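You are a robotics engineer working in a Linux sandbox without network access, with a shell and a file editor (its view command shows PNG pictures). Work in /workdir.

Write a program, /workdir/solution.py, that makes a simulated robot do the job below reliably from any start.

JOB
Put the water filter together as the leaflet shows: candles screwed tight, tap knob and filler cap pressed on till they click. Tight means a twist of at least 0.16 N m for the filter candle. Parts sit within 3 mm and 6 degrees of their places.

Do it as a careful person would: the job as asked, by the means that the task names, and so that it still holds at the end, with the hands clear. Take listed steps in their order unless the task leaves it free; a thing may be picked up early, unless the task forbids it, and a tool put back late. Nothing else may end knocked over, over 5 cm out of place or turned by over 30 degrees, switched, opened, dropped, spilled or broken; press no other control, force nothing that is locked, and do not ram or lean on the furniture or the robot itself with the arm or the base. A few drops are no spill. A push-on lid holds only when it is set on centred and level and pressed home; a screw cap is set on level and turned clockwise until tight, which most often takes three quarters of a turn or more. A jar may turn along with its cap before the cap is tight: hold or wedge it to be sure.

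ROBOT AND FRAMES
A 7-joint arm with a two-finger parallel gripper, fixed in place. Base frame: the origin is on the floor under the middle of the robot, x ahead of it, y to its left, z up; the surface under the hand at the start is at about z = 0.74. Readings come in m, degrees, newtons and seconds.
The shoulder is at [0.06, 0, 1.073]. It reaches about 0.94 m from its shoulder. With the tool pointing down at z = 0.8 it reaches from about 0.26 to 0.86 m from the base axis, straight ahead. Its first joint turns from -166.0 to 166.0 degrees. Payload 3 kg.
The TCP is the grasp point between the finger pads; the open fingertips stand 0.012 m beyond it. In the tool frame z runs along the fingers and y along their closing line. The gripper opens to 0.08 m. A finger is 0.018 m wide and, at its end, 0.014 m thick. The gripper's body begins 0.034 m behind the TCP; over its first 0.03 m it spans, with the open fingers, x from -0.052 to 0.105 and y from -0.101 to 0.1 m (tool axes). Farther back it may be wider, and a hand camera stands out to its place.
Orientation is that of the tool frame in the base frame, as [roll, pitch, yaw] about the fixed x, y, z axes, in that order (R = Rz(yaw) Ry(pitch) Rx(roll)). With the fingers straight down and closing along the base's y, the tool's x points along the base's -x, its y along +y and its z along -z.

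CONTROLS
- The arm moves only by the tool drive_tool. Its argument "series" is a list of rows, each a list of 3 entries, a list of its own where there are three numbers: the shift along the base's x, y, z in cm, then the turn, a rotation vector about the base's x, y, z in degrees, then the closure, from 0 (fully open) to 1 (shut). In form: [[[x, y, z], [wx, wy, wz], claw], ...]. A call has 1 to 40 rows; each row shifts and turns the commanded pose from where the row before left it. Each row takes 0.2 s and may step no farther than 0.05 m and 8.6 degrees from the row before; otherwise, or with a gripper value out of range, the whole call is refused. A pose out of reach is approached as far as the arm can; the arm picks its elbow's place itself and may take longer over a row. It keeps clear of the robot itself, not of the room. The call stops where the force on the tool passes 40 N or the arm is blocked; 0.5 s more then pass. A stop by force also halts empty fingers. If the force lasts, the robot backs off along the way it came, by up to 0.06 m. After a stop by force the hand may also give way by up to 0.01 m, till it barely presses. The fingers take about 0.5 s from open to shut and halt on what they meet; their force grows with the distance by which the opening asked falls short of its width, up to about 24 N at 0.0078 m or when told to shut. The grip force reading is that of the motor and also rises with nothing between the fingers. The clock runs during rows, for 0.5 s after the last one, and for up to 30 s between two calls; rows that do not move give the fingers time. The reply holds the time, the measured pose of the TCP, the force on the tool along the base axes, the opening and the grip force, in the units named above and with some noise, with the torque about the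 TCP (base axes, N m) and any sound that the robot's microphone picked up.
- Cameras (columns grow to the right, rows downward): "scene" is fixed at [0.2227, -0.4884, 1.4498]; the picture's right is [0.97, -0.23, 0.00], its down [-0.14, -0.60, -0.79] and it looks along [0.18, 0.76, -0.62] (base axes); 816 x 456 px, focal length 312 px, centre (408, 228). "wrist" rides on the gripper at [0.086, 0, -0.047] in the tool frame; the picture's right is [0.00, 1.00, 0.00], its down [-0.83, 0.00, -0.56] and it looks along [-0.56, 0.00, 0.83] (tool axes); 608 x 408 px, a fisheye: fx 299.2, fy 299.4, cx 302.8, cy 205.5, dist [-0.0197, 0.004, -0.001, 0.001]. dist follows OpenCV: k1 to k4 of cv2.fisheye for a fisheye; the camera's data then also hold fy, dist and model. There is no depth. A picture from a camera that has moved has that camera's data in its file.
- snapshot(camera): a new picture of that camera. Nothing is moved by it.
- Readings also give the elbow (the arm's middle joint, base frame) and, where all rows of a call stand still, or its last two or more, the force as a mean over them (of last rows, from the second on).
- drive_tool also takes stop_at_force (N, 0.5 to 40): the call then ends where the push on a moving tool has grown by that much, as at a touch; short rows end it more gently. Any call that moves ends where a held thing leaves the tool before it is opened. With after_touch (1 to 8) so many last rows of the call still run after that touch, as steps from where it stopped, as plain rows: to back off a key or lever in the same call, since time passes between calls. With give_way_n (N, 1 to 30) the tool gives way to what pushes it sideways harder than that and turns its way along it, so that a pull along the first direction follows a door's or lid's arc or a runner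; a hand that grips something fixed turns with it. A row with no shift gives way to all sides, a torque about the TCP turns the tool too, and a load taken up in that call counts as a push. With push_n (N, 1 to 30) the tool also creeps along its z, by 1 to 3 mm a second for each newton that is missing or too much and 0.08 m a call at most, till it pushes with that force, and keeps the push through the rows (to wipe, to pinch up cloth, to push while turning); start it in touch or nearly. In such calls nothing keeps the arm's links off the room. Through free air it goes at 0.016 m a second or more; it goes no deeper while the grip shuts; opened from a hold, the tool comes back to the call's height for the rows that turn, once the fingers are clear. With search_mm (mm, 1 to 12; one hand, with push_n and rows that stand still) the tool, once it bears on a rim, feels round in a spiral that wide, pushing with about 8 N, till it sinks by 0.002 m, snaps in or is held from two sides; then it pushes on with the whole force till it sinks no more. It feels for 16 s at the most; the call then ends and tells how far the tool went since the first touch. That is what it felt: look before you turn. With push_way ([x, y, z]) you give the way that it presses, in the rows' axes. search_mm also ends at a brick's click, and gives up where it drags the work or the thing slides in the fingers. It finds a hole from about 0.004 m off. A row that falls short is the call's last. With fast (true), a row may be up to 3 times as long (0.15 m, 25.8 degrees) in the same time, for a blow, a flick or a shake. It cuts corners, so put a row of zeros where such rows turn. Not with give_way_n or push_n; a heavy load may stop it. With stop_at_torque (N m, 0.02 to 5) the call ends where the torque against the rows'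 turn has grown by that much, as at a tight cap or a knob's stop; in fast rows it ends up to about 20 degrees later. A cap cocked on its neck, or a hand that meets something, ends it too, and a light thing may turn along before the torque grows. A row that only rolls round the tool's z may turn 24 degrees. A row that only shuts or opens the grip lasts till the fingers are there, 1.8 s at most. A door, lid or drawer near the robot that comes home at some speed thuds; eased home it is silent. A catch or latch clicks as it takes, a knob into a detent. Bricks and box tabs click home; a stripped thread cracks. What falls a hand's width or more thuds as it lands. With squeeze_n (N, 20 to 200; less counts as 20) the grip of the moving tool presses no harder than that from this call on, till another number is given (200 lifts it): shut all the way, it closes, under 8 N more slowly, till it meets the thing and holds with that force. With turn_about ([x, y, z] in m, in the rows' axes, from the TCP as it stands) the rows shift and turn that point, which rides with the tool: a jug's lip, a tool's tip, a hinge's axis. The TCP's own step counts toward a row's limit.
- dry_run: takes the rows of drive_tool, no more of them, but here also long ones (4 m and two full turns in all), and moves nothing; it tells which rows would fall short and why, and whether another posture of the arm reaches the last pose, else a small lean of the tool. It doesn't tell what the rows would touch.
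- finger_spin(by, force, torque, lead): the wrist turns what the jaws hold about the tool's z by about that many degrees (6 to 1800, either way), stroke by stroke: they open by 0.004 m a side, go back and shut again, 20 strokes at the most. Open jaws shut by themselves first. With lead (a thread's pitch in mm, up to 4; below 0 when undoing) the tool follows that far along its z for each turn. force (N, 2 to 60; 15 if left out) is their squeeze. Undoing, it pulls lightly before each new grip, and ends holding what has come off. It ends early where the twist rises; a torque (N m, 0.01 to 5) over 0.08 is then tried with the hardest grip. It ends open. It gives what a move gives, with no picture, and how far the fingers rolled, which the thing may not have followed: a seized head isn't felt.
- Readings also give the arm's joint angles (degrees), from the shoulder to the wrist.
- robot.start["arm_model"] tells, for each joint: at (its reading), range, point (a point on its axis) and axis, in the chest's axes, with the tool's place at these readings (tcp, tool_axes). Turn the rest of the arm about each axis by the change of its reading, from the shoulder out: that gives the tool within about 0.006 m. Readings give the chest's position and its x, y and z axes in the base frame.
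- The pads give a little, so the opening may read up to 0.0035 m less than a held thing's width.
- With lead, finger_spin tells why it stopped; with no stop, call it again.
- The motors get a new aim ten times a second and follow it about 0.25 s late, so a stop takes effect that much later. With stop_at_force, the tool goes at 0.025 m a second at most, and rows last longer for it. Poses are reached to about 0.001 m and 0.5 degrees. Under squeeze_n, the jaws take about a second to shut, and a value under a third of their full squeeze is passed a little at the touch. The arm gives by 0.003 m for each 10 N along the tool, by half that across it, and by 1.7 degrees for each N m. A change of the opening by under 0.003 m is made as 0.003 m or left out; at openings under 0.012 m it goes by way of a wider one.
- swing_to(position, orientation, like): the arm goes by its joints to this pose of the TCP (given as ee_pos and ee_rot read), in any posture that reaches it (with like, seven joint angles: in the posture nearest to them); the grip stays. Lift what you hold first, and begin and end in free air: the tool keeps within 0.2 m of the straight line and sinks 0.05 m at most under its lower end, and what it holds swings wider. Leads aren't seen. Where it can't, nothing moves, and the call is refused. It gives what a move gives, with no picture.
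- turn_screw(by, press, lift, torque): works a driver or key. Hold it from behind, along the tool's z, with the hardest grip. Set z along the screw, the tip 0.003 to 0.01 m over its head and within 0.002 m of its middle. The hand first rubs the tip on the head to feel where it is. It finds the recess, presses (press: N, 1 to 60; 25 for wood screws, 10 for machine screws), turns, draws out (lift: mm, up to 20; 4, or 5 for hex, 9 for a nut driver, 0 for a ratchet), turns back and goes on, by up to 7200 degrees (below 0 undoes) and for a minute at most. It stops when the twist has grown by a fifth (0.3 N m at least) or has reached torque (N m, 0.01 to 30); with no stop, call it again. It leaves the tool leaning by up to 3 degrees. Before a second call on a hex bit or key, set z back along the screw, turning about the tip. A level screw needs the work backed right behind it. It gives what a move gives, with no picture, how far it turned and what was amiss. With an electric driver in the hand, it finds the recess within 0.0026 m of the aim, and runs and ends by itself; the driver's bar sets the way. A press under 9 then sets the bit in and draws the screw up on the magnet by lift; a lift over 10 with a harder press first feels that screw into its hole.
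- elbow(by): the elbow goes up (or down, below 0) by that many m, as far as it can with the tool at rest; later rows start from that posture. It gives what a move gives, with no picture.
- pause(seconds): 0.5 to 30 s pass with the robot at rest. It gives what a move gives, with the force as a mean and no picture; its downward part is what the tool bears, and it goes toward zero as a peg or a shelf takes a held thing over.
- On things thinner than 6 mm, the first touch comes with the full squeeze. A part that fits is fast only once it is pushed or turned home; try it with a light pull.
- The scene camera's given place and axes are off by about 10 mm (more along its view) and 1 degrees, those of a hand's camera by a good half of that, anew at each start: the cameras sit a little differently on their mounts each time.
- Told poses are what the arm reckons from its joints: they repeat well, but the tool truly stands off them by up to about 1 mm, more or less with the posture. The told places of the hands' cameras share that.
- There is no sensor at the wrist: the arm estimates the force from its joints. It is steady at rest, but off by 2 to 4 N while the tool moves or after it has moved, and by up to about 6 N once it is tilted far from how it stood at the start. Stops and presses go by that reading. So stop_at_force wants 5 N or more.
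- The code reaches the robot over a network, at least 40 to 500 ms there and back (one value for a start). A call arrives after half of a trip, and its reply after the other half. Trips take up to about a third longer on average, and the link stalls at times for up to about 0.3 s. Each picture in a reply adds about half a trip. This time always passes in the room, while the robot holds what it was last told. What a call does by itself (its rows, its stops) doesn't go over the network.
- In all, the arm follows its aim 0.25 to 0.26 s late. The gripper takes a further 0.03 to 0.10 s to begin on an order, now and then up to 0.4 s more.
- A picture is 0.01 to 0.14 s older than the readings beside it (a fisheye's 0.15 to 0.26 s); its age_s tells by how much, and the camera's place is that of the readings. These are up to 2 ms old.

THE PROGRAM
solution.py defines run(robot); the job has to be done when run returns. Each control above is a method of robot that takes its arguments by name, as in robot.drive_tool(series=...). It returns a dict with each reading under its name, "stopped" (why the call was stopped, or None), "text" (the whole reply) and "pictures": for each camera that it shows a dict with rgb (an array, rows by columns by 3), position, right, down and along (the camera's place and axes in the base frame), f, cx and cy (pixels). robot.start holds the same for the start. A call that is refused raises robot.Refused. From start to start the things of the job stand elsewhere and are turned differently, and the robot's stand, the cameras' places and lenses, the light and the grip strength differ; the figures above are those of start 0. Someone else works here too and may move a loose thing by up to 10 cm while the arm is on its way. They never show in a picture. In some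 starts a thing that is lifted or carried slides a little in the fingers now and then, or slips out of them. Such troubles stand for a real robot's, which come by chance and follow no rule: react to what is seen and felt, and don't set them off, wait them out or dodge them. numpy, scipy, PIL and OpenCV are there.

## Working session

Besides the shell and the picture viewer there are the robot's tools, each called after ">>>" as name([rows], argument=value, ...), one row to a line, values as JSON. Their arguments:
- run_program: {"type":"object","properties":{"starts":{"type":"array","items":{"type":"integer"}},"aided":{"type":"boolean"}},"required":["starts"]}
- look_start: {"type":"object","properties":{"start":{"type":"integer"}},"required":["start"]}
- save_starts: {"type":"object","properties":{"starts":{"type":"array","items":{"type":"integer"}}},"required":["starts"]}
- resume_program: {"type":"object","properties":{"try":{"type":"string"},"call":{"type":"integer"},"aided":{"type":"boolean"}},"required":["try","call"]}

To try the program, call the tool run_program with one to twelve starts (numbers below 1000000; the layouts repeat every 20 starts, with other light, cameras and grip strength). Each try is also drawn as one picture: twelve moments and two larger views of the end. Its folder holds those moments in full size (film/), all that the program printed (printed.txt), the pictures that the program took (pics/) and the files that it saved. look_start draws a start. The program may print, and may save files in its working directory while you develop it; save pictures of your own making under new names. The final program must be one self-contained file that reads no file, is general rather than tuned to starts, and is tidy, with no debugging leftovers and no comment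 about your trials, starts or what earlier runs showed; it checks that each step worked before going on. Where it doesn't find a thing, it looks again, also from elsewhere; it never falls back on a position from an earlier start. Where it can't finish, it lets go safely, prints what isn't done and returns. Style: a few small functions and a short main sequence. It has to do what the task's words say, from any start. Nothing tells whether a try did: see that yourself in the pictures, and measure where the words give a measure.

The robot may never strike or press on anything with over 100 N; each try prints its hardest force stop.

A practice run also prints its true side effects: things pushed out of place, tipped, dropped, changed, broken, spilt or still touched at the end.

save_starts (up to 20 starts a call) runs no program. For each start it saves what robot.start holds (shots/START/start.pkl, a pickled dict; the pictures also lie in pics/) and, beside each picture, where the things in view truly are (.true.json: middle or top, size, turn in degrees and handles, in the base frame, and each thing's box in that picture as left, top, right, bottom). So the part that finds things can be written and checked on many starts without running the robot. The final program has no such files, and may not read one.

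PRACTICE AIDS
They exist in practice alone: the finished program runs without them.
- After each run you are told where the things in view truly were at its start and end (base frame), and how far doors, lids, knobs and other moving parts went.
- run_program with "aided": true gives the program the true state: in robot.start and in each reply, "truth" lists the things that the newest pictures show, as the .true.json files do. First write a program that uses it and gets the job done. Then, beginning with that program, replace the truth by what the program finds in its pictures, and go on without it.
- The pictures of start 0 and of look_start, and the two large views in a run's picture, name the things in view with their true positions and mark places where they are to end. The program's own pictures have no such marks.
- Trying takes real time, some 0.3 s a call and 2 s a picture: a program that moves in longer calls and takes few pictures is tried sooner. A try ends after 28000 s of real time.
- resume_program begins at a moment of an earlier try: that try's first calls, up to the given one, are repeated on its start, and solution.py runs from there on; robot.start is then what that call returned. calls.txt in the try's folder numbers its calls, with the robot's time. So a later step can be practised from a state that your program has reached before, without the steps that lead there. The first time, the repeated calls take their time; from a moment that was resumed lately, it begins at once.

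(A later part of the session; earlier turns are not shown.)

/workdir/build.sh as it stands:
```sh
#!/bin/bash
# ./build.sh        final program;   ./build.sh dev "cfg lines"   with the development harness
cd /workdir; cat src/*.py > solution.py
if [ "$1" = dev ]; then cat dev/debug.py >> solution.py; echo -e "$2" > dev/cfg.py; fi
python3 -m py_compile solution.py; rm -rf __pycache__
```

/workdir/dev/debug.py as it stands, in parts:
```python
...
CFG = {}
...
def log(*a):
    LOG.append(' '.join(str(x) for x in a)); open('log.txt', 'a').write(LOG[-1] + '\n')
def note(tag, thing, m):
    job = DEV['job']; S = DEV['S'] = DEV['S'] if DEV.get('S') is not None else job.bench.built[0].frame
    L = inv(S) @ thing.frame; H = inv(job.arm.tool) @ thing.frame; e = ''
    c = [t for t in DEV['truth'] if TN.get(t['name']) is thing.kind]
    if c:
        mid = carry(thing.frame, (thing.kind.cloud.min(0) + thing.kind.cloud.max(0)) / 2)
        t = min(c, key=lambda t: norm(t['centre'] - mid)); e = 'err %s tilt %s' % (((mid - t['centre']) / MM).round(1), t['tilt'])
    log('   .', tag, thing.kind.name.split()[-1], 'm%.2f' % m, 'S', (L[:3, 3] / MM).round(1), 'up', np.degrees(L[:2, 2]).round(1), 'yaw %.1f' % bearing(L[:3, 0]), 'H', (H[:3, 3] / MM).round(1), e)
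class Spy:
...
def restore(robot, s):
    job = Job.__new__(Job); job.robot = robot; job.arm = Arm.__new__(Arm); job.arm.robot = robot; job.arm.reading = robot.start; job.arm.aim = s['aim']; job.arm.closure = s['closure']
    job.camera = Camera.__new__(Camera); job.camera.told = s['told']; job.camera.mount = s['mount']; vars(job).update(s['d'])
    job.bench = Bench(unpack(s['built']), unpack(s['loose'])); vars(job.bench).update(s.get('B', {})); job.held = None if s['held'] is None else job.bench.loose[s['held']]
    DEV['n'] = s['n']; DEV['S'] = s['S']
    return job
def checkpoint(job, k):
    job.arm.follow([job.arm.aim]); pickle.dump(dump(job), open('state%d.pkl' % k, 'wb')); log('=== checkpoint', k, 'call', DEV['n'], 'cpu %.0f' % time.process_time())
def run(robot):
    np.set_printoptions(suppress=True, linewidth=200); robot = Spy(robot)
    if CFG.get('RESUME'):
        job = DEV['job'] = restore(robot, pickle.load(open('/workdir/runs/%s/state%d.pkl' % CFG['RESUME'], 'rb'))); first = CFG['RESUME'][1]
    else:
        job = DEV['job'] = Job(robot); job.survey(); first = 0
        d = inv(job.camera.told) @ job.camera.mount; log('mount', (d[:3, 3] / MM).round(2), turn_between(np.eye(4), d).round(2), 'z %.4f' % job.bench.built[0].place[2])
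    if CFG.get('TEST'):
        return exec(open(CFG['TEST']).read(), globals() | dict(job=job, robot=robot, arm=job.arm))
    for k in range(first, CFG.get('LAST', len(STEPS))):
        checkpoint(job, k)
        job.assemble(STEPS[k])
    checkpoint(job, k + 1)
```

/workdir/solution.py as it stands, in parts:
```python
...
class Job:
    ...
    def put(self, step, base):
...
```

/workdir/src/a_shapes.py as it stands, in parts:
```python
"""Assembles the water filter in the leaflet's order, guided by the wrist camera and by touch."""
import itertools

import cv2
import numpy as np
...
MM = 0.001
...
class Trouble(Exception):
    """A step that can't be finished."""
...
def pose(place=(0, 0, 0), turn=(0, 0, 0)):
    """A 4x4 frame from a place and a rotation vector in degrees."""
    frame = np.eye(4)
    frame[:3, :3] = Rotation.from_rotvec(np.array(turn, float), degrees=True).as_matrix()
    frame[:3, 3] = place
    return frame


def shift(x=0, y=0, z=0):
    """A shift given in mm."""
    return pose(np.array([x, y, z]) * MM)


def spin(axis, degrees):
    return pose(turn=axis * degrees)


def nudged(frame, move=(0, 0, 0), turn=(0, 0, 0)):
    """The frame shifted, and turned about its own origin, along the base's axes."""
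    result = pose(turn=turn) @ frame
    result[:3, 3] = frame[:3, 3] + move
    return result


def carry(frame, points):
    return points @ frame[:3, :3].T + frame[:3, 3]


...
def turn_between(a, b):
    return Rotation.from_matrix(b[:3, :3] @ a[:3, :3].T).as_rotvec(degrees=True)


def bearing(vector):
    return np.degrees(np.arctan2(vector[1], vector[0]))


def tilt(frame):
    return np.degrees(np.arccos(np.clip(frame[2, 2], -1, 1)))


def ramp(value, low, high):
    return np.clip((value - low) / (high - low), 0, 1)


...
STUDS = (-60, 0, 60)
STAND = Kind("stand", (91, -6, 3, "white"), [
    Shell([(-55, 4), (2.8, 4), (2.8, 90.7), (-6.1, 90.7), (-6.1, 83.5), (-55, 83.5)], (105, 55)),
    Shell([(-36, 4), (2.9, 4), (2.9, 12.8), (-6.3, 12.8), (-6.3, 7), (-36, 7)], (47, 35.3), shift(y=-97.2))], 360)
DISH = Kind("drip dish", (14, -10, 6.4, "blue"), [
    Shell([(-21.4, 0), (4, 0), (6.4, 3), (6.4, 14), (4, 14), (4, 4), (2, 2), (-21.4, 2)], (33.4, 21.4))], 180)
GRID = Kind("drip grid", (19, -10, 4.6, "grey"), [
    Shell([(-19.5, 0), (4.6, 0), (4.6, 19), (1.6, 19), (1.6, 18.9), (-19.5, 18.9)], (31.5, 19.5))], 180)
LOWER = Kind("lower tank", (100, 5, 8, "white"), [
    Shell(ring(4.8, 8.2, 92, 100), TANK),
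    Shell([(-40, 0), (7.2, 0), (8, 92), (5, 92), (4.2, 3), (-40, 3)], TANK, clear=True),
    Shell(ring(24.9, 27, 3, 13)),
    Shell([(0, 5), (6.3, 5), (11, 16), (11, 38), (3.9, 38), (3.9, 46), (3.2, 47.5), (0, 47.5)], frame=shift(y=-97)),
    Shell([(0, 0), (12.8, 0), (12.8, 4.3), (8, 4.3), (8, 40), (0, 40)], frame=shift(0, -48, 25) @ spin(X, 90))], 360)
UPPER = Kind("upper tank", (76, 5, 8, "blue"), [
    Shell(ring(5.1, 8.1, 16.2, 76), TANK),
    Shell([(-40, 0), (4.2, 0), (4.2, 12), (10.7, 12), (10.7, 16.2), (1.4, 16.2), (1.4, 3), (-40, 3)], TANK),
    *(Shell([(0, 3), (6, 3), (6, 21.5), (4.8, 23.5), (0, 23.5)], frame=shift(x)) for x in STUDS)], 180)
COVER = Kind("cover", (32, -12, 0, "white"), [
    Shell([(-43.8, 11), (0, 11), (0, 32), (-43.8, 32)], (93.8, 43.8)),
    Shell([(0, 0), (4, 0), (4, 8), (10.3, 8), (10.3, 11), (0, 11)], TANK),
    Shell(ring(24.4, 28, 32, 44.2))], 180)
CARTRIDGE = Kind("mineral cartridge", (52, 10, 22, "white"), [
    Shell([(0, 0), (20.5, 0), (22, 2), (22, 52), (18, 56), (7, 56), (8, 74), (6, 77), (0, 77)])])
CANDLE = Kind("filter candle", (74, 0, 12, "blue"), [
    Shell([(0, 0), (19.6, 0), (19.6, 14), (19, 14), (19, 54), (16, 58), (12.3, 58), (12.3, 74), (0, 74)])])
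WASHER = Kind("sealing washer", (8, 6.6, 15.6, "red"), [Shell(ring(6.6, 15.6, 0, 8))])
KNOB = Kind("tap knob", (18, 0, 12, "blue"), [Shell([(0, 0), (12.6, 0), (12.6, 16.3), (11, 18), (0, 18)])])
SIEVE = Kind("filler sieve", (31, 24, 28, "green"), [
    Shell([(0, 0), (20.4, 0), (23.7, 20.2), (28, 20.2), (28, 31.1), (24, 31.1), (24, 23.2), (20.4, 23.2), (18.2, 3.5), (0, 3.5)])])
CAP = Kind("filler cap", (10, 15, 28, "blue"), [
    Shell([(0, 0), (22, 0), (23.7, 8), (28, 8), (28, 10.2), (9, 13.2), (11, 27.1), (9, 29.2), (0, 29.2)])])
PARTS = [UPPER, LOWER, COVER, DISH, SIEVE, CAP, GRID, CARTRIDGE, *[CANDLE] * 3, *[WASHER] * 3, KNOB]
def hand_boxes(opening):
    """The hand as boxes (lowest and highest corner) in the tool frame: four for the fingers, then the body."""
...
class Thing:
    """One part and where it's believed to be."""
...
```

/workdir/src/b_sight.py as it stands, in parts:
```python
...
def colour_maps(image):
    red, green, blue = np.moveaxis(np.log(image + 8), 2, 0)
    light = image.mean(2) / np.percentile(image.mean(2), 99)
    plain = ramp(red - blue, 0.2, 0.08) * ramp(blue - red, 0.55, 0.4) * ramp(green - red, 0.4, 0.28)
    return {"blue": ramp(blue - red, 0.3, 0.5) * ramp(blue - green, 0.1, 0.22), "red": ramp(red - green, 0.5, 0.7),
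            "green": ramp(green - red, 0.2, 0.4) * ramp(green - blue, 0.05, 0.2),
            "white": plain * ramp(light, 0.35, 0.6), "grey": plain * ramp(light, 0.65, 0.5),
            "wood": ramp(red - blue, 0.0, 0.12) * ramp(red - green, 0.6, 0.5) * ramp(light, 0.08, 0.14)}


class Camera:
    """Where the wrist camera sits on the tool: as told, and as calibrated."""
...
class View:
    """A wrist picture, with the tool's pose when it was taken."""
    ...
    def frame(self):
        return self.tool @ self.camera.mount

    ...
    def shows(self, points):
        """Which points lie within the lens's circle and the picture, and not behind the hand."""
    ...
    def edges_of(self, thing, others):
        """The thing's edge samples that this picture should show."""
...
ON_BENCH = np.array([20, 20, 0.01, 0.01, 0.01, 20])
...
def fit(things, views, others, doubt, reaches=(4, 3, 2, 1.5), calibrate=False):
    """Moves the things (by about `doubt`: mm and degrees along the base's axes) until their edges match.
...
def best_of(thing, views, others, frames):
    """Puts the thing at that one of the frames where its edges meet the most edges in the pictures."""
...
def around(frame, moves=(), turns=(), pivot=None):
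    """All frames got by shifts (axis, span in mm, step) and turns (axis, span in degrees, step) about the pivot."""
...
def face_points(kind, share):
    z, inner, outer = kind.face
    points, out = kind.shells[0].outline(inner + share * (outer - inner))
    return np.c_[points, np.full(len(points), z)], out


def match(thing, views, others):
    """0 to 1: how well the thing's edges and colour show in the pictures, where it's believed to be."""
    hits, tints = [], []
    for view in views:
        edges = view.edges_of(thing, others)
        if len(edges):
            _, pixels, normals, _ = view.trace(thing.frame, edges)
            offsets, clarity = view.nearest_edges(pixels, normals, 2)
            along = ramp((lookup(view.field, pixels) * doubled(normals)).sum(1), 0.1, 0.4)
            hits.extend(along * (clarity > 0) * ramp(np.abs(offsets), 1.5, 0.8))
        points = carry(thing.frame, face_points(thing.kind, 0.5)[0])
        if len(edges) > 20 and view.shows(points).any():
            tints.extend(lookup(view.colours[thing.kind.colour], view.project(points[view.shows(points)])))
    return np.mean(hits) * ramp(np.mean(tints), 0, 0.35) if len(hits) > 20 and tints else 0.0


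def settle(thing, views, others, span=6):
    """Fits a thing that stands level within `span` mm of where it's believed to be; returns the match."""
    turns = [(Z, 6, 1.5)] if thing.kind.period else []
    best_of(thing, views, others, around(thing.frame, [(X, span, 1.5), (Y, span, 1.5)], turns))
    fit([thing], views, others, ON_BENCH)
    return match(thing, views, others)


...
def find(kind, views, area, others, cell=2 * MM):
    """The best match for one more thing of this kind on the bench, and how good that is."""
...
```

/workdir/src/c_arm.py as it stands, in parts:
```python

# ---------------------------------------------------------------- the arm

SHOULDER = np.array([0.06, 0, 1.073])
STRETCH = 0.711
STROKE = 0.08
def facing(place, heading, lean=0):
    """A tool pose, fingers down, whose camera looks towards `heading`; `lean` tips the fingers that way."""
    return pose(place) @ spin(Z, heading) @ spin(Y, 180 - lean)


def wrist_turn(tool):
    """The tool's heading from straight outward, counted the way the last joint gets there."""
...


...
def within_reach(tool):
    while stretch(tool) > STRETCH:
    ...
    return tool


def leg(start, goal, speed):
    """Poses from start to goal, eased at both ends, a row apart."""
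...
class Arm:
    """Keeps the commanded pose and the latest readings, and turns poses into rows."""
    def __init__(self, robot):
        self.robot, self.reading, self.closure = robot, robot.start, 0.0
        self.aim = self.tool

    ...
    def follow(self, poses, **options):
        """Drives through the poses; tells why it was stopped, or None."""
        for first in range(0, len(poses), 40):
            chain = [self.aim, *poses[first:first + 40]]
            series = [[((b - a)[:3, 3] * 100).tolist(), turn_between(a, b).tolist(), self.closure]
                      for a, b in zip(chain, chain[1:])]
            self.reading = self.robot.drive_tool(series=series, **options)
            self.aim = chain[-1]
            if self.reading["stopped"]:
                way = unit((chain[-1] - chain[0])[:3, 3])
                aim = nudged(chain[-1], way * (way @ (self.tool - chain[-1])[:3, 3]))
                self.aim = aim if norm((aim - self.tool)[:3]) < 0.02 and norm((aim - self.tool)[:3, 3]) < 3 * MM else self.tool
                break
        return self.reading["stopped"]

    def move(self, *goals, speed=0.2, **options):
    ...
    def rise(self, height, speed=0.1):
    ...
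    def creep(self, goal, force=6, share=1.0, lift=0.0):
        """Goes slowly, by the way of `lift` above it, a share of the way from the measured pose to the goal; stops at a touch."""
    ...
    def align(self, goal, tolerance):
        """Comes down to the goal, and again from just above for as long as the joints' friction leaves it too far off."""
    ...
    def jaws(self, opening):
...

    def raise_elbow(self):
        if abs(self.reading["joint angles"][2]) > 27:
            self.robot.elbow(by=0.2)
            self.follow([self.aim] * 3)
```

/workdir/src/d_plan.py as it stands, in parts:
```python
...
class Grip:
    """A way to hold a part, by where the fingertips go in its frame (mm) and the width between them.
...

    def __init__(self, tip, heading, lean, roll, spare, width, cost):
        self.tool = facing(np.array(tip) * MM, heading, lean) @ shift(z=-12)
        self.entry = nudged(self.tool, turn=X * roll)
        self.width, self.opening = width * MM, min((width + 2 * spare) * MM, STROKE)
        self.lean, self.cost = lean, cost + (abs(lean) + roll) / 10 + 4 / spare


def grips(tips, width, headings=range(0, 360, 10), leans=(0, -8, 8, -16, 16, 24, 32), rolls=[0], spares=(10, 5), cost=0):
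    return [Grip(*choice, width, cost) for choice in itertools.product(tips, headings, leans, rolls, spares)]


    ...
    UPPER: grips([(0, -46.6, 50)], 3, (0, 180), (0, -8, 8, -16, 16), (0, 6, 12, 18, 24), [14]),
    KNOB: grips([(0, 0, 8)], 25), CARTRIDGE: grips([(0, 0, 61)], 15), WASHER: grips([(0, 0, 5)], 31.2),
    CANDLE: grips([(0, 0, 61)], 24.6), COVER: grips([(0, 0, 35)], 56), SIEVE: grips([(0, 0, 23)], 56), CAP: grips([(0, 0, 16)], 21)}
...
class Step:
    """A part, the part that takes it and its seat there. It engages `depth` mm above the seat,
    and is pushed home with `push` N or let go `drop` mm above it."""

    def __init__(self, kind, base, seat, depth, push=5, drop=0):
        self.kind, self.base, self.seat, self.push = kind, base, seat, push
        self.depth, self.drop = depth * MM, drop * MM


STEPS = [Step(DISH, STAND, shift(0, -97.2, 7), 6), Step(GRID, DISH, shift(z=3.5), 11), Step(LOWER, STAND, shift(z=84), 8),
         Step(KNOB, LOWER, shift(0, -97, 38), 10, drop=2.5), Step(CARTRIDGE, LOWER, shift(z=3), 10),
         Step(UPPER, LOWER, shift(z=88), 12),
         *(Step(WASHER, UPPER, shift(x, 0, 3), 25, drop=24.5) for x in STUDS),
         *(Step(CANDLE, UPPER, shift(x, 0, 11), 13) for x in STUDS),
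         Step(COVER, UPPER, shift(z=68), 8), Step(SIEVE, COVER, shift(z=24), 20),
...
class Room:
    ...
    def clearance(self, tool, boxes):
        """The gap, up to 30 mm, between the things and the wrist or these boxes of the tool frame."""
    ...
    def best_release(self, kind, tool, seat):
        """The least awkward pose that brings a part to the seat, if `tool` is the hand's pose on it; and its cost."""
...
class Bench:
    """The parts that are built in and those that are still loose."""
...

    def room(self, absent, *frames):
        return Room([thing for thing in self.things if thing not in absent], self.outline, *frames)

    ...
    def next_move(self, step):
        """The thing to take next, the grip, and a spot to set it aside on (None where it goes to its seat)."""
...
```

```bash
cd /workdir; cp src/e_job.py dev/e_job_old.py; cat > src/e_job.py <<'E'


# ---------------------------------------------------------------- the robot at the bench

class Job:
    """The arm with its camera, what's known of the bench, and the part in the hand."""

    def __init__(self, robot):
        self.robot, self.arm = robot, Arm(robot)
        self.camera = Camera(self.arm.tool, robot.start["pictures"]["wrist"])
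        self.home, self.site, self.bench = self.arm.tool, None, None
        self.held = self.hold = self.taken_from = None

    def look(self):
        return View(self.camera, self.robot.snapshot(camera="wrist")["pictures"]["wrist"], self.arm.reading)

    def boxes(self):
        """The hand and its load, as boxes in the tool frame."""
        boxes = hand_boxes(max(self.arm.opening, STROKE * (1 - self.arm.closure)))
        if self.held:
            load = carry(self.hold, self.held.kind.cloud)
            boxes = np.vstack([boxes, [[load.min(0), load.max(0)]]])
        return boxes

    def safe_height(self):
        """The tool's height at which hand and load pass over any loose part, wherever that has been put."""
        tallest = max((thing.kind.box[1, 2] for thing in self.bench.loose if thing is not self.held), default=0)
        return self.site[2, 3] + tallest + self.boxes()[:, 1, 2].max() + 0.015

    def travel(self, goal):
        """Goes to the pose, over all that's in the way."""
        start, boxes = self.arm.aim, self.boxes()
        room = self.bench.room([self.held], start, goal)
        lowest = max(start[2, 3], goal[2, 3], self.safe_height() if norm((goal - start)[:2, 3]) > 0.015 else 0)
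        for height in lowest + np.arange(0, 0.35, 0.015):
            route = [within_reach(nudged(end, Z * (height - end[2, 3]))) for end in (start, goal)]
            if all(room.clearance(tool, boxes) > 0.02 for tool in leg(*route, 0.1)):
                break
        stopped = self.arm.move(*route, within_reach(goal))
        self.arm.raise_elbow()
        return stopped

    def visit(self, tool):
        """Goes to the pose, or as far above it as keeps the hand clear."""
        while self.bench.room([], tool).clearance(within_reach(tool), hand_boxes(STROKE)) < 0.025:
            tool = nudged(tool, Z * 0.02)
        self.travel(tool)

    def look_from(self, tool):
        self.visit(tool) if self.bench else self.arm.move(tool)
        return self.look()


# ---------------------------------------------------------------- finding what stands where

BENCH = 0.74
SURE = 0.45
SURVEY = [((-210, -40, 270), 100, 0), ((-130, -60, 250), 5, -12), ((0, -170, 290), 90, 10),
          ((140, -110, 260), 175, 0), ((230, -130, 250), 90, -12), ((220, -130, 230), 20, 12)]


def survey_poses(site, sideways=0):
    yaw = bearing(site[:3, 0])
    return [facing(carry(site, np.add(place, [sideways, 0, 0]) * MM), yaw + heading, lean) for place, heading, lean in SURVEY]


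def poses_round(place):
    outward = bearing(place - SHOULDER)
    return [facing([*place[:2], BENCH + 0.19], outward + turn) @ shift(20) for turn in (-60, 30, 120)]


def find_stand(job):
    start = bearing(job.home[:3, 3] - SHOULDER)
    for ahead in start, start - 45, start + 45:
        place = SHOULDER + 0.42 * spin(Z, ahead)[:3, 0] + 0.03 * Z
        views = [job.look_from(facing(place, ahead + turn, 10)) for turn in (-45, 0, 45)]
        area = pose([*SHOULDER[:2], BENCH], Z * (ahead - 90)) @ shift(y=550), 1.6, 0.8
        stand, found = find(STAND, views, area, [], 4 * MM)
        note("stand", stand, found)
        if found > 0.35:
            return stand
    raise Trouble("the stand isn't in sight")


def calibrate(stand, views):
    """Finds the camera's mount from where each picture alone shows the stand."""
    for span, step in (27, 3), (9, 1.5):
        rows, misses = [np.diag([0, 0, 0.1, 0, 0, 0])], [np.zeros(6)]
        for view in views:
            seen = Thing(STAND, stand.frame)
            best_of(seen, [view], [], around(seen.frame, [(axis, span, step) for axis in (X, Y, Z)]))
            fit([seen], [view], [], np.array([20, 20, 20, 0.5, 0.5, 3]), (6, 4, 3))
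            weight = match(seen, [view], []) ** 2
            rows.append(weight * np.c_[np.eye(3), -view.frame[:3, :3]])
            misses.append(weight * (seen.place - stand.place))
        change = np.linalg.lstsq(np.vstack(rows), np.concatenate(misses), rcond=None)[0]
        stand.frame = nudged(stand.frame, change[:3])
        views[0].camera.mount = views[0].camera.mount @ pose(change[3:])
        fit([stand], views, [], ON_BENCH, (6, 4, 3, 2), calibrate=True)


def survey(job):
    """Finds the stand, calibrates the camera on it, and finds every part."""
    for _ in range(3):
        job.camera.mount = job.camera.told
        stand = find_stand(job)
        views = [job.look_from(tool) for tool in survey_poses(stand.frame)]
        calibrate(stand, views)
        note("calibrated %s" % np.round([match(stand, [view], []) for view in views], 2), stand, match(stand, views, []))
        if min(match(stand, [view], []) for view in views) > 0.25:
            break
    job.site, job.bench = stand.frame, Bench([stand], [])
    missing = take_stock(job, views, PARTS)
    fit(job.bench.things, views, job.bench.things, ON_BENCH, (3, 2, 1.5, 1.5), calibrate=True)
    job.site = stand.frame
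    search(job, missing)
    job.bench = Bench([stand], job.bench.loose)


def take_stock(job, views, missing):
    """Brings the bench up to date from the pictures; returns the kinds of the parts that are still missing."""
    bench, area = job.bench, (job.site @ shift(30, -20), 1.04, 0.56)
    for thing in [thing for thing in bench.loose if in_view(thing, views, bench.things)]:
        if settle(thing, views, bench.things) < SURE:
            note("gone", thing, match(thing, views, bench.things))
            bench.loose.remove(thing)
            missing = [*missing, thing.kind]
    unseen = []
    for kind in sorted(missing, key=[STAND, *PARTS].index):
        thing, found = find(kind, views, area, bench.loose if kind is STAND else bench.things)
        note("found " + kind.name, thing, found)
        if found < SURE:
            unseen.append(kind)
        elif kind is STAND:
            bench.move_filter(thing.frame)
        else:
            bench.loose.append(thing)
    return unseen


def search(job, missing, *first_rounds):
    """Looks from one round of poses after another until no part is missing."""
    for tools in [*first_rounds, *(survey_poses(job.site, sideways) for sideways in (50, -50, 0))]:
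        if missing:
            missing = take_stock(job, [job.look_from(tool) for tool in tools], missing)
    if missing:
        raise Trouble(f"no {missing[0].name} is in sight")


def find_again(job, thing):
    """Looks for a loose part, or for the filter, that isn't where it was believed to be."""
    job.arm.jaws(STROKE)
    if thing in job.bench.loose:
        job.bench.loose.remove(thing)
        search(job, [thing.kind], poses_round(thing.place))
    else:
        search(job, [STAND])


# ---------------------------------------------------------------- taking a part

FREE = np.array([3, 3, 3, 4, 4, 4])


class Mishap(Exception):
    """A thing isn't where it was believed to be."""


def confirm(job, thing):
    """Looks whether the loose thing is still in its place, and fits it there."""
    views, before = [job.look()], thing.frame
    others = [other for other in job.bench.things if other is not thing]
    found, rival = settle(thing, views, others), find(thing.kind, views, (before, 0.3, 0.3), others)[1]
    note("confirm rival %.2f" % rival, thing, found)
    if found < max(SURE, rival - 0.15):
        raise Mishap(thing)
    note("others " + " ".join("%s %.2f" % (o.kind.name.split()[-1], match(o, views, job.bench.things)) for o in others if in_view(o, views, job.bench.things)), None, 0)
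    return norm((thing.frame - before)[:3, 3])


def track_load(job):
    """Looks how the held part sits in the fingers; returns the picture."""
    thing, view = job.held, job.look()
    thing.frame = view.tool @ job.hold
    x, y, z = view.tool[:3, :3].T
    if job.arm.opening > 1.5 * MM:
        for frames in ([thing.frame], around(thing.frame, [(x, 12, 2), (z, 12, 2)], [(y, 24, 3)], carry(view.tool, 8 * MM * Z))):
            best_of(thing, [view], job.bench.things, frames)
            fit([thing], [view], job.bench.things, FREE)
            note("load", thing, match(thing, [view], job.bench.things))
            if match(thing, [view], job.bench.things) > 0.5:
                break
    if job.arm.opening <= 1.5 * MM or match(thing, [view], job.bench.things) < 0.3:
        job.held = None
        raise Mishap(thing)
    job.hold = inv(view.tool) @ thing.frame
    return view


def pick(job, thing, grip):
    arm = job.arm
    hover = nudged(thing.frame @ grip.entry, Z * 0.075)
    arm.closure = 1 - grip.opening / STROKE
    job.travel(nudged(hover, Z * max(job.safe_height() - hover[2, 3], 0)))
    confirm(job, thing)
    try:
        for _ in range(3):
            if arm.align(thing.frame @ grip.entry, 1 * MM):
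                raise Mishap(thing)
            if confirm(job, thing) < 1.5 * MM:
                break
        arm.grasp(grip.squeeze)
        if not -4.5 * MM < arm.opening - grip.width < 3 * MM or arm.opening < 1.5 * MM:
            raise Mishap(thing)
    except Mishap:
        arm.jaws(grip.opening)
        arm.rise(0.075)
        raise
    job.held, job.hold, job.taken_from = thing, inv(grip.tool), thing.frame
    arm.rise(0.03)
    track_load(job)


# ---------------------------------------------------------------- putting a part in its place

FEELS = [(0, 0), (0, 0), (1.3, 0), (-1.3, 0), (0, 1.3), (0, -1.3), (1.8, 1.8), (-1.8, -1.8), (1.8, -1.8), (-1.8, 1.8)]
TIGHT = 0.26


def carry_over(job, seat, height):
    """Brings the held part over the seat, turned as suits the hand; returns the seat turned that way."""
    goal, cost = job.bench.room([job.held], seat).best_release(job.held.kind, inv(job.hold), seat)
    job.travel(nudged(goal, Z * height))
    return goal @ job.hold


def release(job):
    job.arm.jaws(job.arm.opening + 0.012)
    job.held = None
    job.arm.rise(0.05)


def set_down(job, spot):
    thing = job.held
    spot = carry_over(job, spot, 0.04)
    track_load(job)
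    job.arm.creep(nudged(spot @ inv(job.hold), -Z * 0.003), 5)
    thing.frame = spot
    release(job)


def line_up(job, step, turn, feel, height):
    """Refits the held part and its base, and brings the part to that height above where it engages.
    Returns the hand's pose for the part seated, and by how much the pictures had it off."""
    base, view = job.bench.base(step), track_load(job)
    before, things = base.frame, job.bench.things
    found = settle(base, [view], things, 3)
    note("base", base, found)
    if found < 0.35:
        base.frame = before
    seat = base.frame @ step.seat @ turn @ shift(*feel)
    return nudged(seat @ inv(job.hold), Z * step.drop)


def insert(job, step):
    """Lowers the held part into its seat; where it comes to rest on a rim, it's lifted and tried again."""
    arm, thing, base = job.arm, job.held, job.bench.base(step)
    above = step.depth - step.drop + 0.002
    seat = base.frame @ step.seat
    turn = pose(turn=turn_between(np.eye(4), inv(seat) @ carry_over(job, nudged(seat, Z * step.drop), above + 0.025)))
    for feel in FEELS:
        goal = line_up(job, step, turn, feel, 0)
        for _ in range(3):
            arm.align(nudged(goal, Z * above), 0.4 * MM)
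            goal, last = line_up(job, step, turn, feel, 0), goal
            if norm((goal - last)[:2, 3]) < 0.8 * MM:
                break
        arm.creep(nudged(goal, -Z * (0.001 if step.drop else 0.005)), 5)
        thing.frame = arm.tool @ job.hold
        note("in %s" % ((arm.tool - goal)[:3, 3] / MM).round(1), thing, 0)
        if (arm.tool - goal)[2, 3] < step.short:
            return
        arm.move(nudged(goal, Z * (above + 0.01)), speed=0.05)
    raise Trouble(f"the {step.kind.name} doesn't go into its seat")


def press(job, depth=0.02):
    """Pushes down, harder at each try, until something clicks."""
    above = job.arm.aim
    for force in 16, 24, 32:
        if not job.arm.clicked:
            job.arm.creep(nudged(above, -Z * depth), force)
            job.arm.move(nudged(job.arm.tool, Z * 0.0005))
    if not job.arm.clicked:
        raise Trouble("no click is heard")


def press_knob(job, tank):
    """One open finger presses the knob home while the hand's body keeps the light tank from tipping."""
    tool = tank.frame @ facing(np.array([0, -47, 73]) * MM, 180)
    job.arm.closure = 0
    job.travel(nudged(tool, Z * 0.015))
    job.arm.align(tool, 0.7 * MM)
    press(job)
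    job.arm.rise(0.05, 0.03)


def screw(job):
    """Turns the held candle down its stud until it takes the twist without turning on."""
    arm, top = job.arm, job.arm.tool[2, 3]
    for _ in range(6):
        arm.take(job.robot.finger_spin(by=1440, force=24, torque=TIGHT, lead=1.6))
        slips = re.search(r"at about ([\d.]+) N m", arm.reading["stopped"] or "")
        holds = float(slips[1]) > 0.2 if slips else arm.reading["stopped"] and arm.reading["fingers rolled"] < 30
        if holds and top - arm.tool[2, 3] > 3 * MM:
            return
    raise Trouble("a filter candle doesn't get tight")


def seated(job, thing, step):
    """Whether a picture shows the part in its seat."""
    things, seat = job.bench.things, job.bench.base(step).frame @ step.seat
    for swing in 0, 40:
        job.travel(nudged(job.arm.aim, turn=Z * swing * np.sign(45 - wrist_turn(job.arm.aim)))) if swing else None
        view, thing.frame = job.look(), seat
        best_of(thing, [view], things, around(seat, [(X, 2, 1), (Y, 2, 1), (Z, 2, 1)]))
        fit([thing], [view], things, FREE)
        off = inv(seat) @ thing.frame
        note("seated %s %.1f" % ((off[:3, 3] / MM).round(1), tilt(off)), thing, match(thing, [view], things))
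        if match(thing, [view], things) > 0.35 and np.abs(off[:3, 3]).max() < 3 * MM and tilt(off) < 4:
            thing.frame = seat @ shift(*off[:2, 3] / MM) @ spin(Z, bearing(off[:3, 0]))
            return True
    return False


def build_in(job, step):
    thing, base = job.held, job.bench.base(step)
    job.arm.clicked = False
    insert(job, step)
    if step.kind is CANDLE:
        screw(job)
    if step.kind is CAP:
        press(job)
    release(job)
    if not seated(job, thing, step):
        raise Mishap(thing)
    job.bench.loose.remove(thing)
    job.bench.built.append(thing)
    if step.kind is KNOB:
        press_knob(job, base)


def assemble(job, step):
    """Does one step of the leaflet, first setting aside what's in the way and finding again what has moved."""
    for _ in range(12):
        try:
            thing, grip, spot = job.bench.next_move(step)
            pick(job, thing, grip)
            if spot is None:
                return build_in(job, step)
            thing.aside = True
            set_down(job, spot)
        except Mishap as mishap:
            note("MISHAP", mishap.args[0], 0)
            if job.held:
                set_down(job, job.taken_from)
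            find_again(job, *mishap.args)
    raise Trouble(f"the {step.kind.name} keeps getting away")
E
python3 - <<'E'
import re
def sub(f,a,b):
    s=open(f).read(); assert a in s,(f,a); open(f,'w').write(s.replace(a,b))
sub('src/a_shapes.py','import itertools\n','import itertools\nimport re\n')
sub('src/b_sight.py','''    return np.mean(hits) * ramp(np.mean(tints), 0, 0.35) if len(hits) > 20 and tints else 0.0
''','''    return np.mean(hits) * ramp(np.mean(tints or [1]), 0, 0.35) if len(hits) > 20 else 0.0


def in_view(thing, views, others):
    """Whether one of the pictures should show most of the thing, and from near by."""
    points = carry(thing.frame, face_points(thing.kind, 0.5)[0])
    return any(view.shows(points).mean() > 0.7 and norm(thing.place - view.frame[:3, 3]) < 0.35
               and len(view.edges_of(thing, others)) > 0.7 * len(view.edges_of(thing, [])) for view in views)
''')
sub('src/b_sight.py',''',
            "wood": ramp(red - blue, 0.0, 0.12) * ramp(red - green, 0.6, 0.5) * ramp(light, 0.08, 0.14)}''','}')
sub('src/c_arm.py','''        self.robot, self.reading, self.closure = robot, robot.start, 0.0
''','''        self.robot, self.reading, self.closure, self.clicked = robot, robot.start, 0.0, False
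''')
sub('src/c_arm.py','''            self.aim = chain[-1]
''','''            self.aim = chain[-1]
            self.clicked |= bool(re.search("snap|click", str(self.reading.get("heard"))))
''')
sub('src/c_arm.py','''    def raise_elbow(self):''','''    def grasp(self, opening):
        for _ in range(3):
            if not self.jaws(opening):
                break
            self.jaws(self.opening + 0.008)

    def take(self, reading):
        self.reading = reading
        self.aim = self.tool

    def raise_elbow(self):''')
sub('src/d_plan.py','''    def __init__(self, tip, heading, lean, roll, spare, width, cost):''','''    def __init__(self, tip, heading, lean, roll, spare, width, squeeze, cost):''')
sub('src/d_plan.py','''        self.width, self.opening = width * MM, min''','''        self.width, self.squeeze, self.opening = width * MM, squeeze * MM, min''')
sub('src/d_plan.py','''spares=(10, 5), cost=0):
    return [Grip(*choice, width, cost)''','''spares=(10, 5), squeeze=0, cost=0):
    return [Grip(*choice, width, squeeze, cost)''')
sub('src/d_plan.py','WASHER: grips([(0, 0, 5)], 31.2)','WASHER: grips([(0, 0, 5)], 31.2, squeeze=29.3)')
sub('src/d_plan.py','''    """A part, the part that takes it and its seat there. It engages `depth` mm above the seat,
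    and is pushed home with `push` N or let go `drop` mm above it."""

    def __init__(self, kind, base, seat, depth, push=5, drop=0):
        self.kind, self.base, self.seat, self.push = kind, base, seat, push
        self.depth, self.drop = depth * MM, drop * MM
''','''    """A part, the part that takes it and its seat there. It engages `depth` mm above the seat, is brought to `drop` mm
    above it, and counts as in where it comes to rest less than `short` mm above that."""

    def __init__(self, kind, base, seat, depth, short, drop=0):
        self.kind, self.base, self.seat = kind, base, seat
        self.depth, self.short, self.drop = depth * MM, short * MM, drop * MM
''')
s=open('src/d_plan.py').read()
a=s.index('STEPS = ['); b=s.index('\n\n\n# ------',a)
s=s[:a]+'''STEPS = [Step(DISH, STAND, shift(0, -97.2, 7), 6, 3.5), Step(GRID, DISH, shift(z=3.5), 11, 4),
         Step(LOWER, STAND, shift(z=84), 8, 3), Step(KNOB, LOWER, shift(0, -97, 38), 10, 3, drop=2.5),
         Step(CARTRIDGE, LOWER, shift(z=3.7), 10, 4), Step(UPPER, LOWER, shift(z=88), 12, 4),
         *(Step(WASHER, UPPER, shift(x, 0, 4), 22.5, 3, drop=23.5) for x in STUDS),
         *(Step(CANDLE, UPPER, shift(x, 0, 12), 12, 8.5) for x in STUDS),
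         Step(COVER, UPPER, shift(z=68.5), 8, 3.5), Step(SIEVE, COVER, shift(z=24), 20, 4),
         Step(CAP, SIEVE, shift(z=23.7), 8, 5)]'''+s[b:]
s=s.replace('''    def room(self, absent, *frames):''','''    def move_filter(self, frame):
        change = frame @ inv(self.built[0].frame)
        for thing in self.built:
            thing.frame = change @ thing.frame

    def room(self, absent, *frames):''')
open('src/d_plan.py','w').write(s)
E
cat > src/f_main.py <<'E'


def withdraw(job):
    """Puts back what the hand still holds, and takes the hand clear."""
    if job.held and job.arm.closure == 1 or job.held and job.held.kind is WASHER:
        job.arm.rise(0.04, 0.03)
        with contextlib.suppress(Mishap):
            set_down(job, job.taken_from)
    if job.bench:
        job.arm.rise(0.05)
        job.visit(job.home)


def run(robot):
    job, steps = Job(robot), list(STEPS)
    try:
        survey(job)
        while steps:
            assemble(job, steps[0])
            steps.pop(0)
        print("The water filter is put together.")
    except (Trouble, Mishap, robot.Refused) as trouble:
        print(f"Stopped: {trouble}. Not fitted: {', '.join(step.kind.name for step in steps)}.")
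    withdraw(job)
E
sed -i 's/^import itertools$/import contextlib\nimport itertools/' src/a_shapes.py
python3 - <<'E'
def sub(f,a,b):
    s=open(f).read(); assert a in s,(f,a); open(f,'w').write(s.replace(a,b))
f='/workdir/dev/debug.py'
sub(f,"""    job = DEV['job']; S = DEV['S'] = DEV['S'] if DEV.get('S') is not None else job.bench.built[0].frame
""","""    if thing is None: return log('   .', tag)
    job = DEV['job']; S = job.site if job.site is not None else np.eye(4)
""")
sub(f,"job.arm.closure = s['closure']","job.arm.closure = s['closure']; job.arm.clicked = False")
s=open(f).read(); a=s.index('def run(robot):')
s=s[:a]+'''def run(robot):
    import traceback
    np.set_printoptions(suppress=True, linewidth=200); robot = Spy(robot)
    try:
        if CFG.get('RESUME'):
            job = DEV['job'] = restore(robot, pickle.load(open('/workdir/runs/%s/state%d.pkl' % CFG['RESUME'], 'rb'))); first = CFG['RESUME'][1]
        else:
            job = DEV['job'] = Job(robot); survey(job); first = 0
            d = inv(job.camera.told) @ job.camera.mount; log('mount', (d[:3, 3] / MM).round(2), turn_between(np.eye(4), d).round(2), 'z %.4f' % job.bench.built[0].place[2])
        if CFG.get('TEST'):
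            return exec(open(CFG['TEST']).read(), globals() | dict(job=job, robot=robot, arm=job.arm))
        for k in range(first, CFG.get('LAST', len(STEPS))):
            checkpoint(job, k)
            assemble(job, STEPS[k])
        checkpoint(job, k + 1); print('DONE')
    except Exception as e:
        log('FAILED', traceback.format_exc()); print('FAILED', repr(e))
    withdraw(job)
'''
open(f,'w').write(s)
E
./build.sh dev ""
```

```text
(no output)
```

>>> run_program(starts=[21,22], aided=true)

```text
start 21: the program ran to its end; ended at 462 s after 222 calls; force stops 0; side effects: none; picture: runs/020_start21/film.png
truly, at the start (base frame, m): drip dish middle [0.326, 0.451, 0.747], turned -48.0 degrees; drip grid middle [0.442, 0.384, 0.749], turned -33.0 degrees; clear lower tank middle [0.202, 0.695, 0.79], turned -60.0 degrees; mineral cartridge middle [0.269, 0.528, 0.778], turned -43.0 degrees; blue upper tank middle [0.341, 0.825, 0.778], turned -60.0 degrees; red sealing washer middle [0.534, 0.342, 0.744], turned -39.0 degrees; red sealing washer middle [0.627, 0.328, 0.744], turned -36.0 degrees; red sealing washer middle [0.663, 0.271, 0.744], turned -69.0 degrees; filter cover middle [0.794, 0.438, 0.762], turned -57.0 degrees; green filler sieve middle [0.484, 0.292, 0.755], turned -42.0 degrees; blue tap knob middle [0.65, 0.166, 0.749], turned -58.0 degrees; filter candle middle [0.605, 0.388, 0.777], turned -50.0 degrees; filter candle middle [0.695, 0.357, 0.777], turned -25.0 degrees; filter candle middle [0.767, 0.303, 0.777], turned -69.0 degrees; blue filler cap middle [0.552, 0.246, 0.754], turned -45.0 degrees
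truly, at the end (base frame, m): drip dish middle [0.448, 0.504, 0.754], turned -45.0 degrees; drip grid middle [0.448, 0.504, 0.76], turned -44.0 degrees; clear lower tank middle [0.493, 0.551, 0.874], turned -45.0 degrees; mineral cartridge middle [0.515, 0.571, 0.866], turned -65.0 degrees; blue upper tank middle [0.497, 0.589, 0.957], turned -44.0 degrees; red sealing washer middle [0.627, 0.328, 0.744], turned -36.0 degrees; red sealing washer middle [0.663, 0.271, 0.744], turned -69.0 degrees; filter cover middle [0.794, 0.438, 0.762], turned -57.0 degrees; green filler sieve middle [0.484, 0.292, 0.755], turned -42.0 degrees; blue tap knob middle [0.446, 0.503, 0.871], turned 52.0 degrees; filter candle middle [0.605, 0.388, 0.777], turned -50.0 degrees; filter candle middle [0.695, 0.357, 0.777], turned -25.0 degrees; filter candle middle [0.767, 0.303, 0.777], turned -69.0 degrees; blue filler cap middle [0.552, 0.246, 0.754], turned -45.0 degrees
FAILED Trouble('no sealing washer is in sight')

start 22: the program ran to its end; ended at 214 s after 118 calls; force stops 0; side effects: none; picture: runs/020_start22/film.png
truly, at the start (base frame, m): drip dish middle [0.315, 0.495, 0.747], turned -12.0 degrees; drip grid middle [0.423, 0.366, 0.749], turned -45.0 degrees; clear lower tank middle [0.205, 0.706, 0.79], turned -46.0 degrees; mineral cartridge middle [0.347, 0.616, 0.778], turned -38.0 degrees; blue upper tank middle [0.391, 0.839, 0.778], turned -19.0 degrees; red sealing washer middle [0.52, 0.37, 0.744], turned -42.0 degrees; red sealing washer middle [0.595, 0.301, 0.744], turned -45.0 degrees; red sealing washer middle [0.685, 0.242, 0.744], turned -41.0 degrees; filter cover middle [0.722, 0.431, 0.762], turned -54.0 degrees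; green filler sieve middle [0.494, 0.284, 0.755], turned -60.0 degrees; blue tap knob middle [0.601, 0.152, 0.749], turned -46.0 degrees; filter candle middle [0.604, 0.374, 0.777], turned -56.0 degrees; filter candle middle [0.662, 0.324, 0.777], turned -48.0 degrees; filter candle middle [0.731, 0.274, 0.777], turned -54.0 degrees; blue filler cap middle [0.577, 0.232, 0.754], turned -39.0 degrees; filter stand middle [0.488, 0.545, 0.785], turned -45.0 degrees
truly, at the end (base frame, m): drip dish middle [0.315, 0.498, 0.747], turned -11.0 degrees; drip grid middle [0.423, 0.366, 0.749], turned -45.0 degrees; clear lower tank middle [0.205, 0.706, 0.79], turned -46.0 degrees; mineral cartridge middle [0.347, 0.616, 0.778], turned -38.0 degrees; blue upper tank middle [0.391, 0.839, 0.778], turned -19.0 degrees; red sealing washer middle [0.52, 0.37, 0.744], turned -42.0 degrees; red sealing washer middle [0.595, 0.301, 0.744], turned -45.0 degrees; red sealing washer middle [0.685, 0.242, 0.744], turned -41.0 degrees; filter cover middle [0.722, 0.431, 0.762], turned -54.0 degrees; green filler sieve middle [0.494, 0.284, 0.755], turned -60.0 degrees; blue tap knob middle [0.601, 0.152, 0.749], turned -46.0 degrees; filter candle middle [0.604, 0.374, 0.777], turned -56.0 degrees; filter candle middle [0.662, 0.324, 0.777], turned -48.0 degrees; filter candle middle [0.731, 0.274, 0.777], turned -54.0 degrees; blue filler cap middle [0.577, 0.232, 0.754], turned -39.0 degrees; filter stand middle [0.49, 0.545, 0.785], turned -44.0 degrees
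FAILED Trouble("the drip dish doesn't go into its seat")
```

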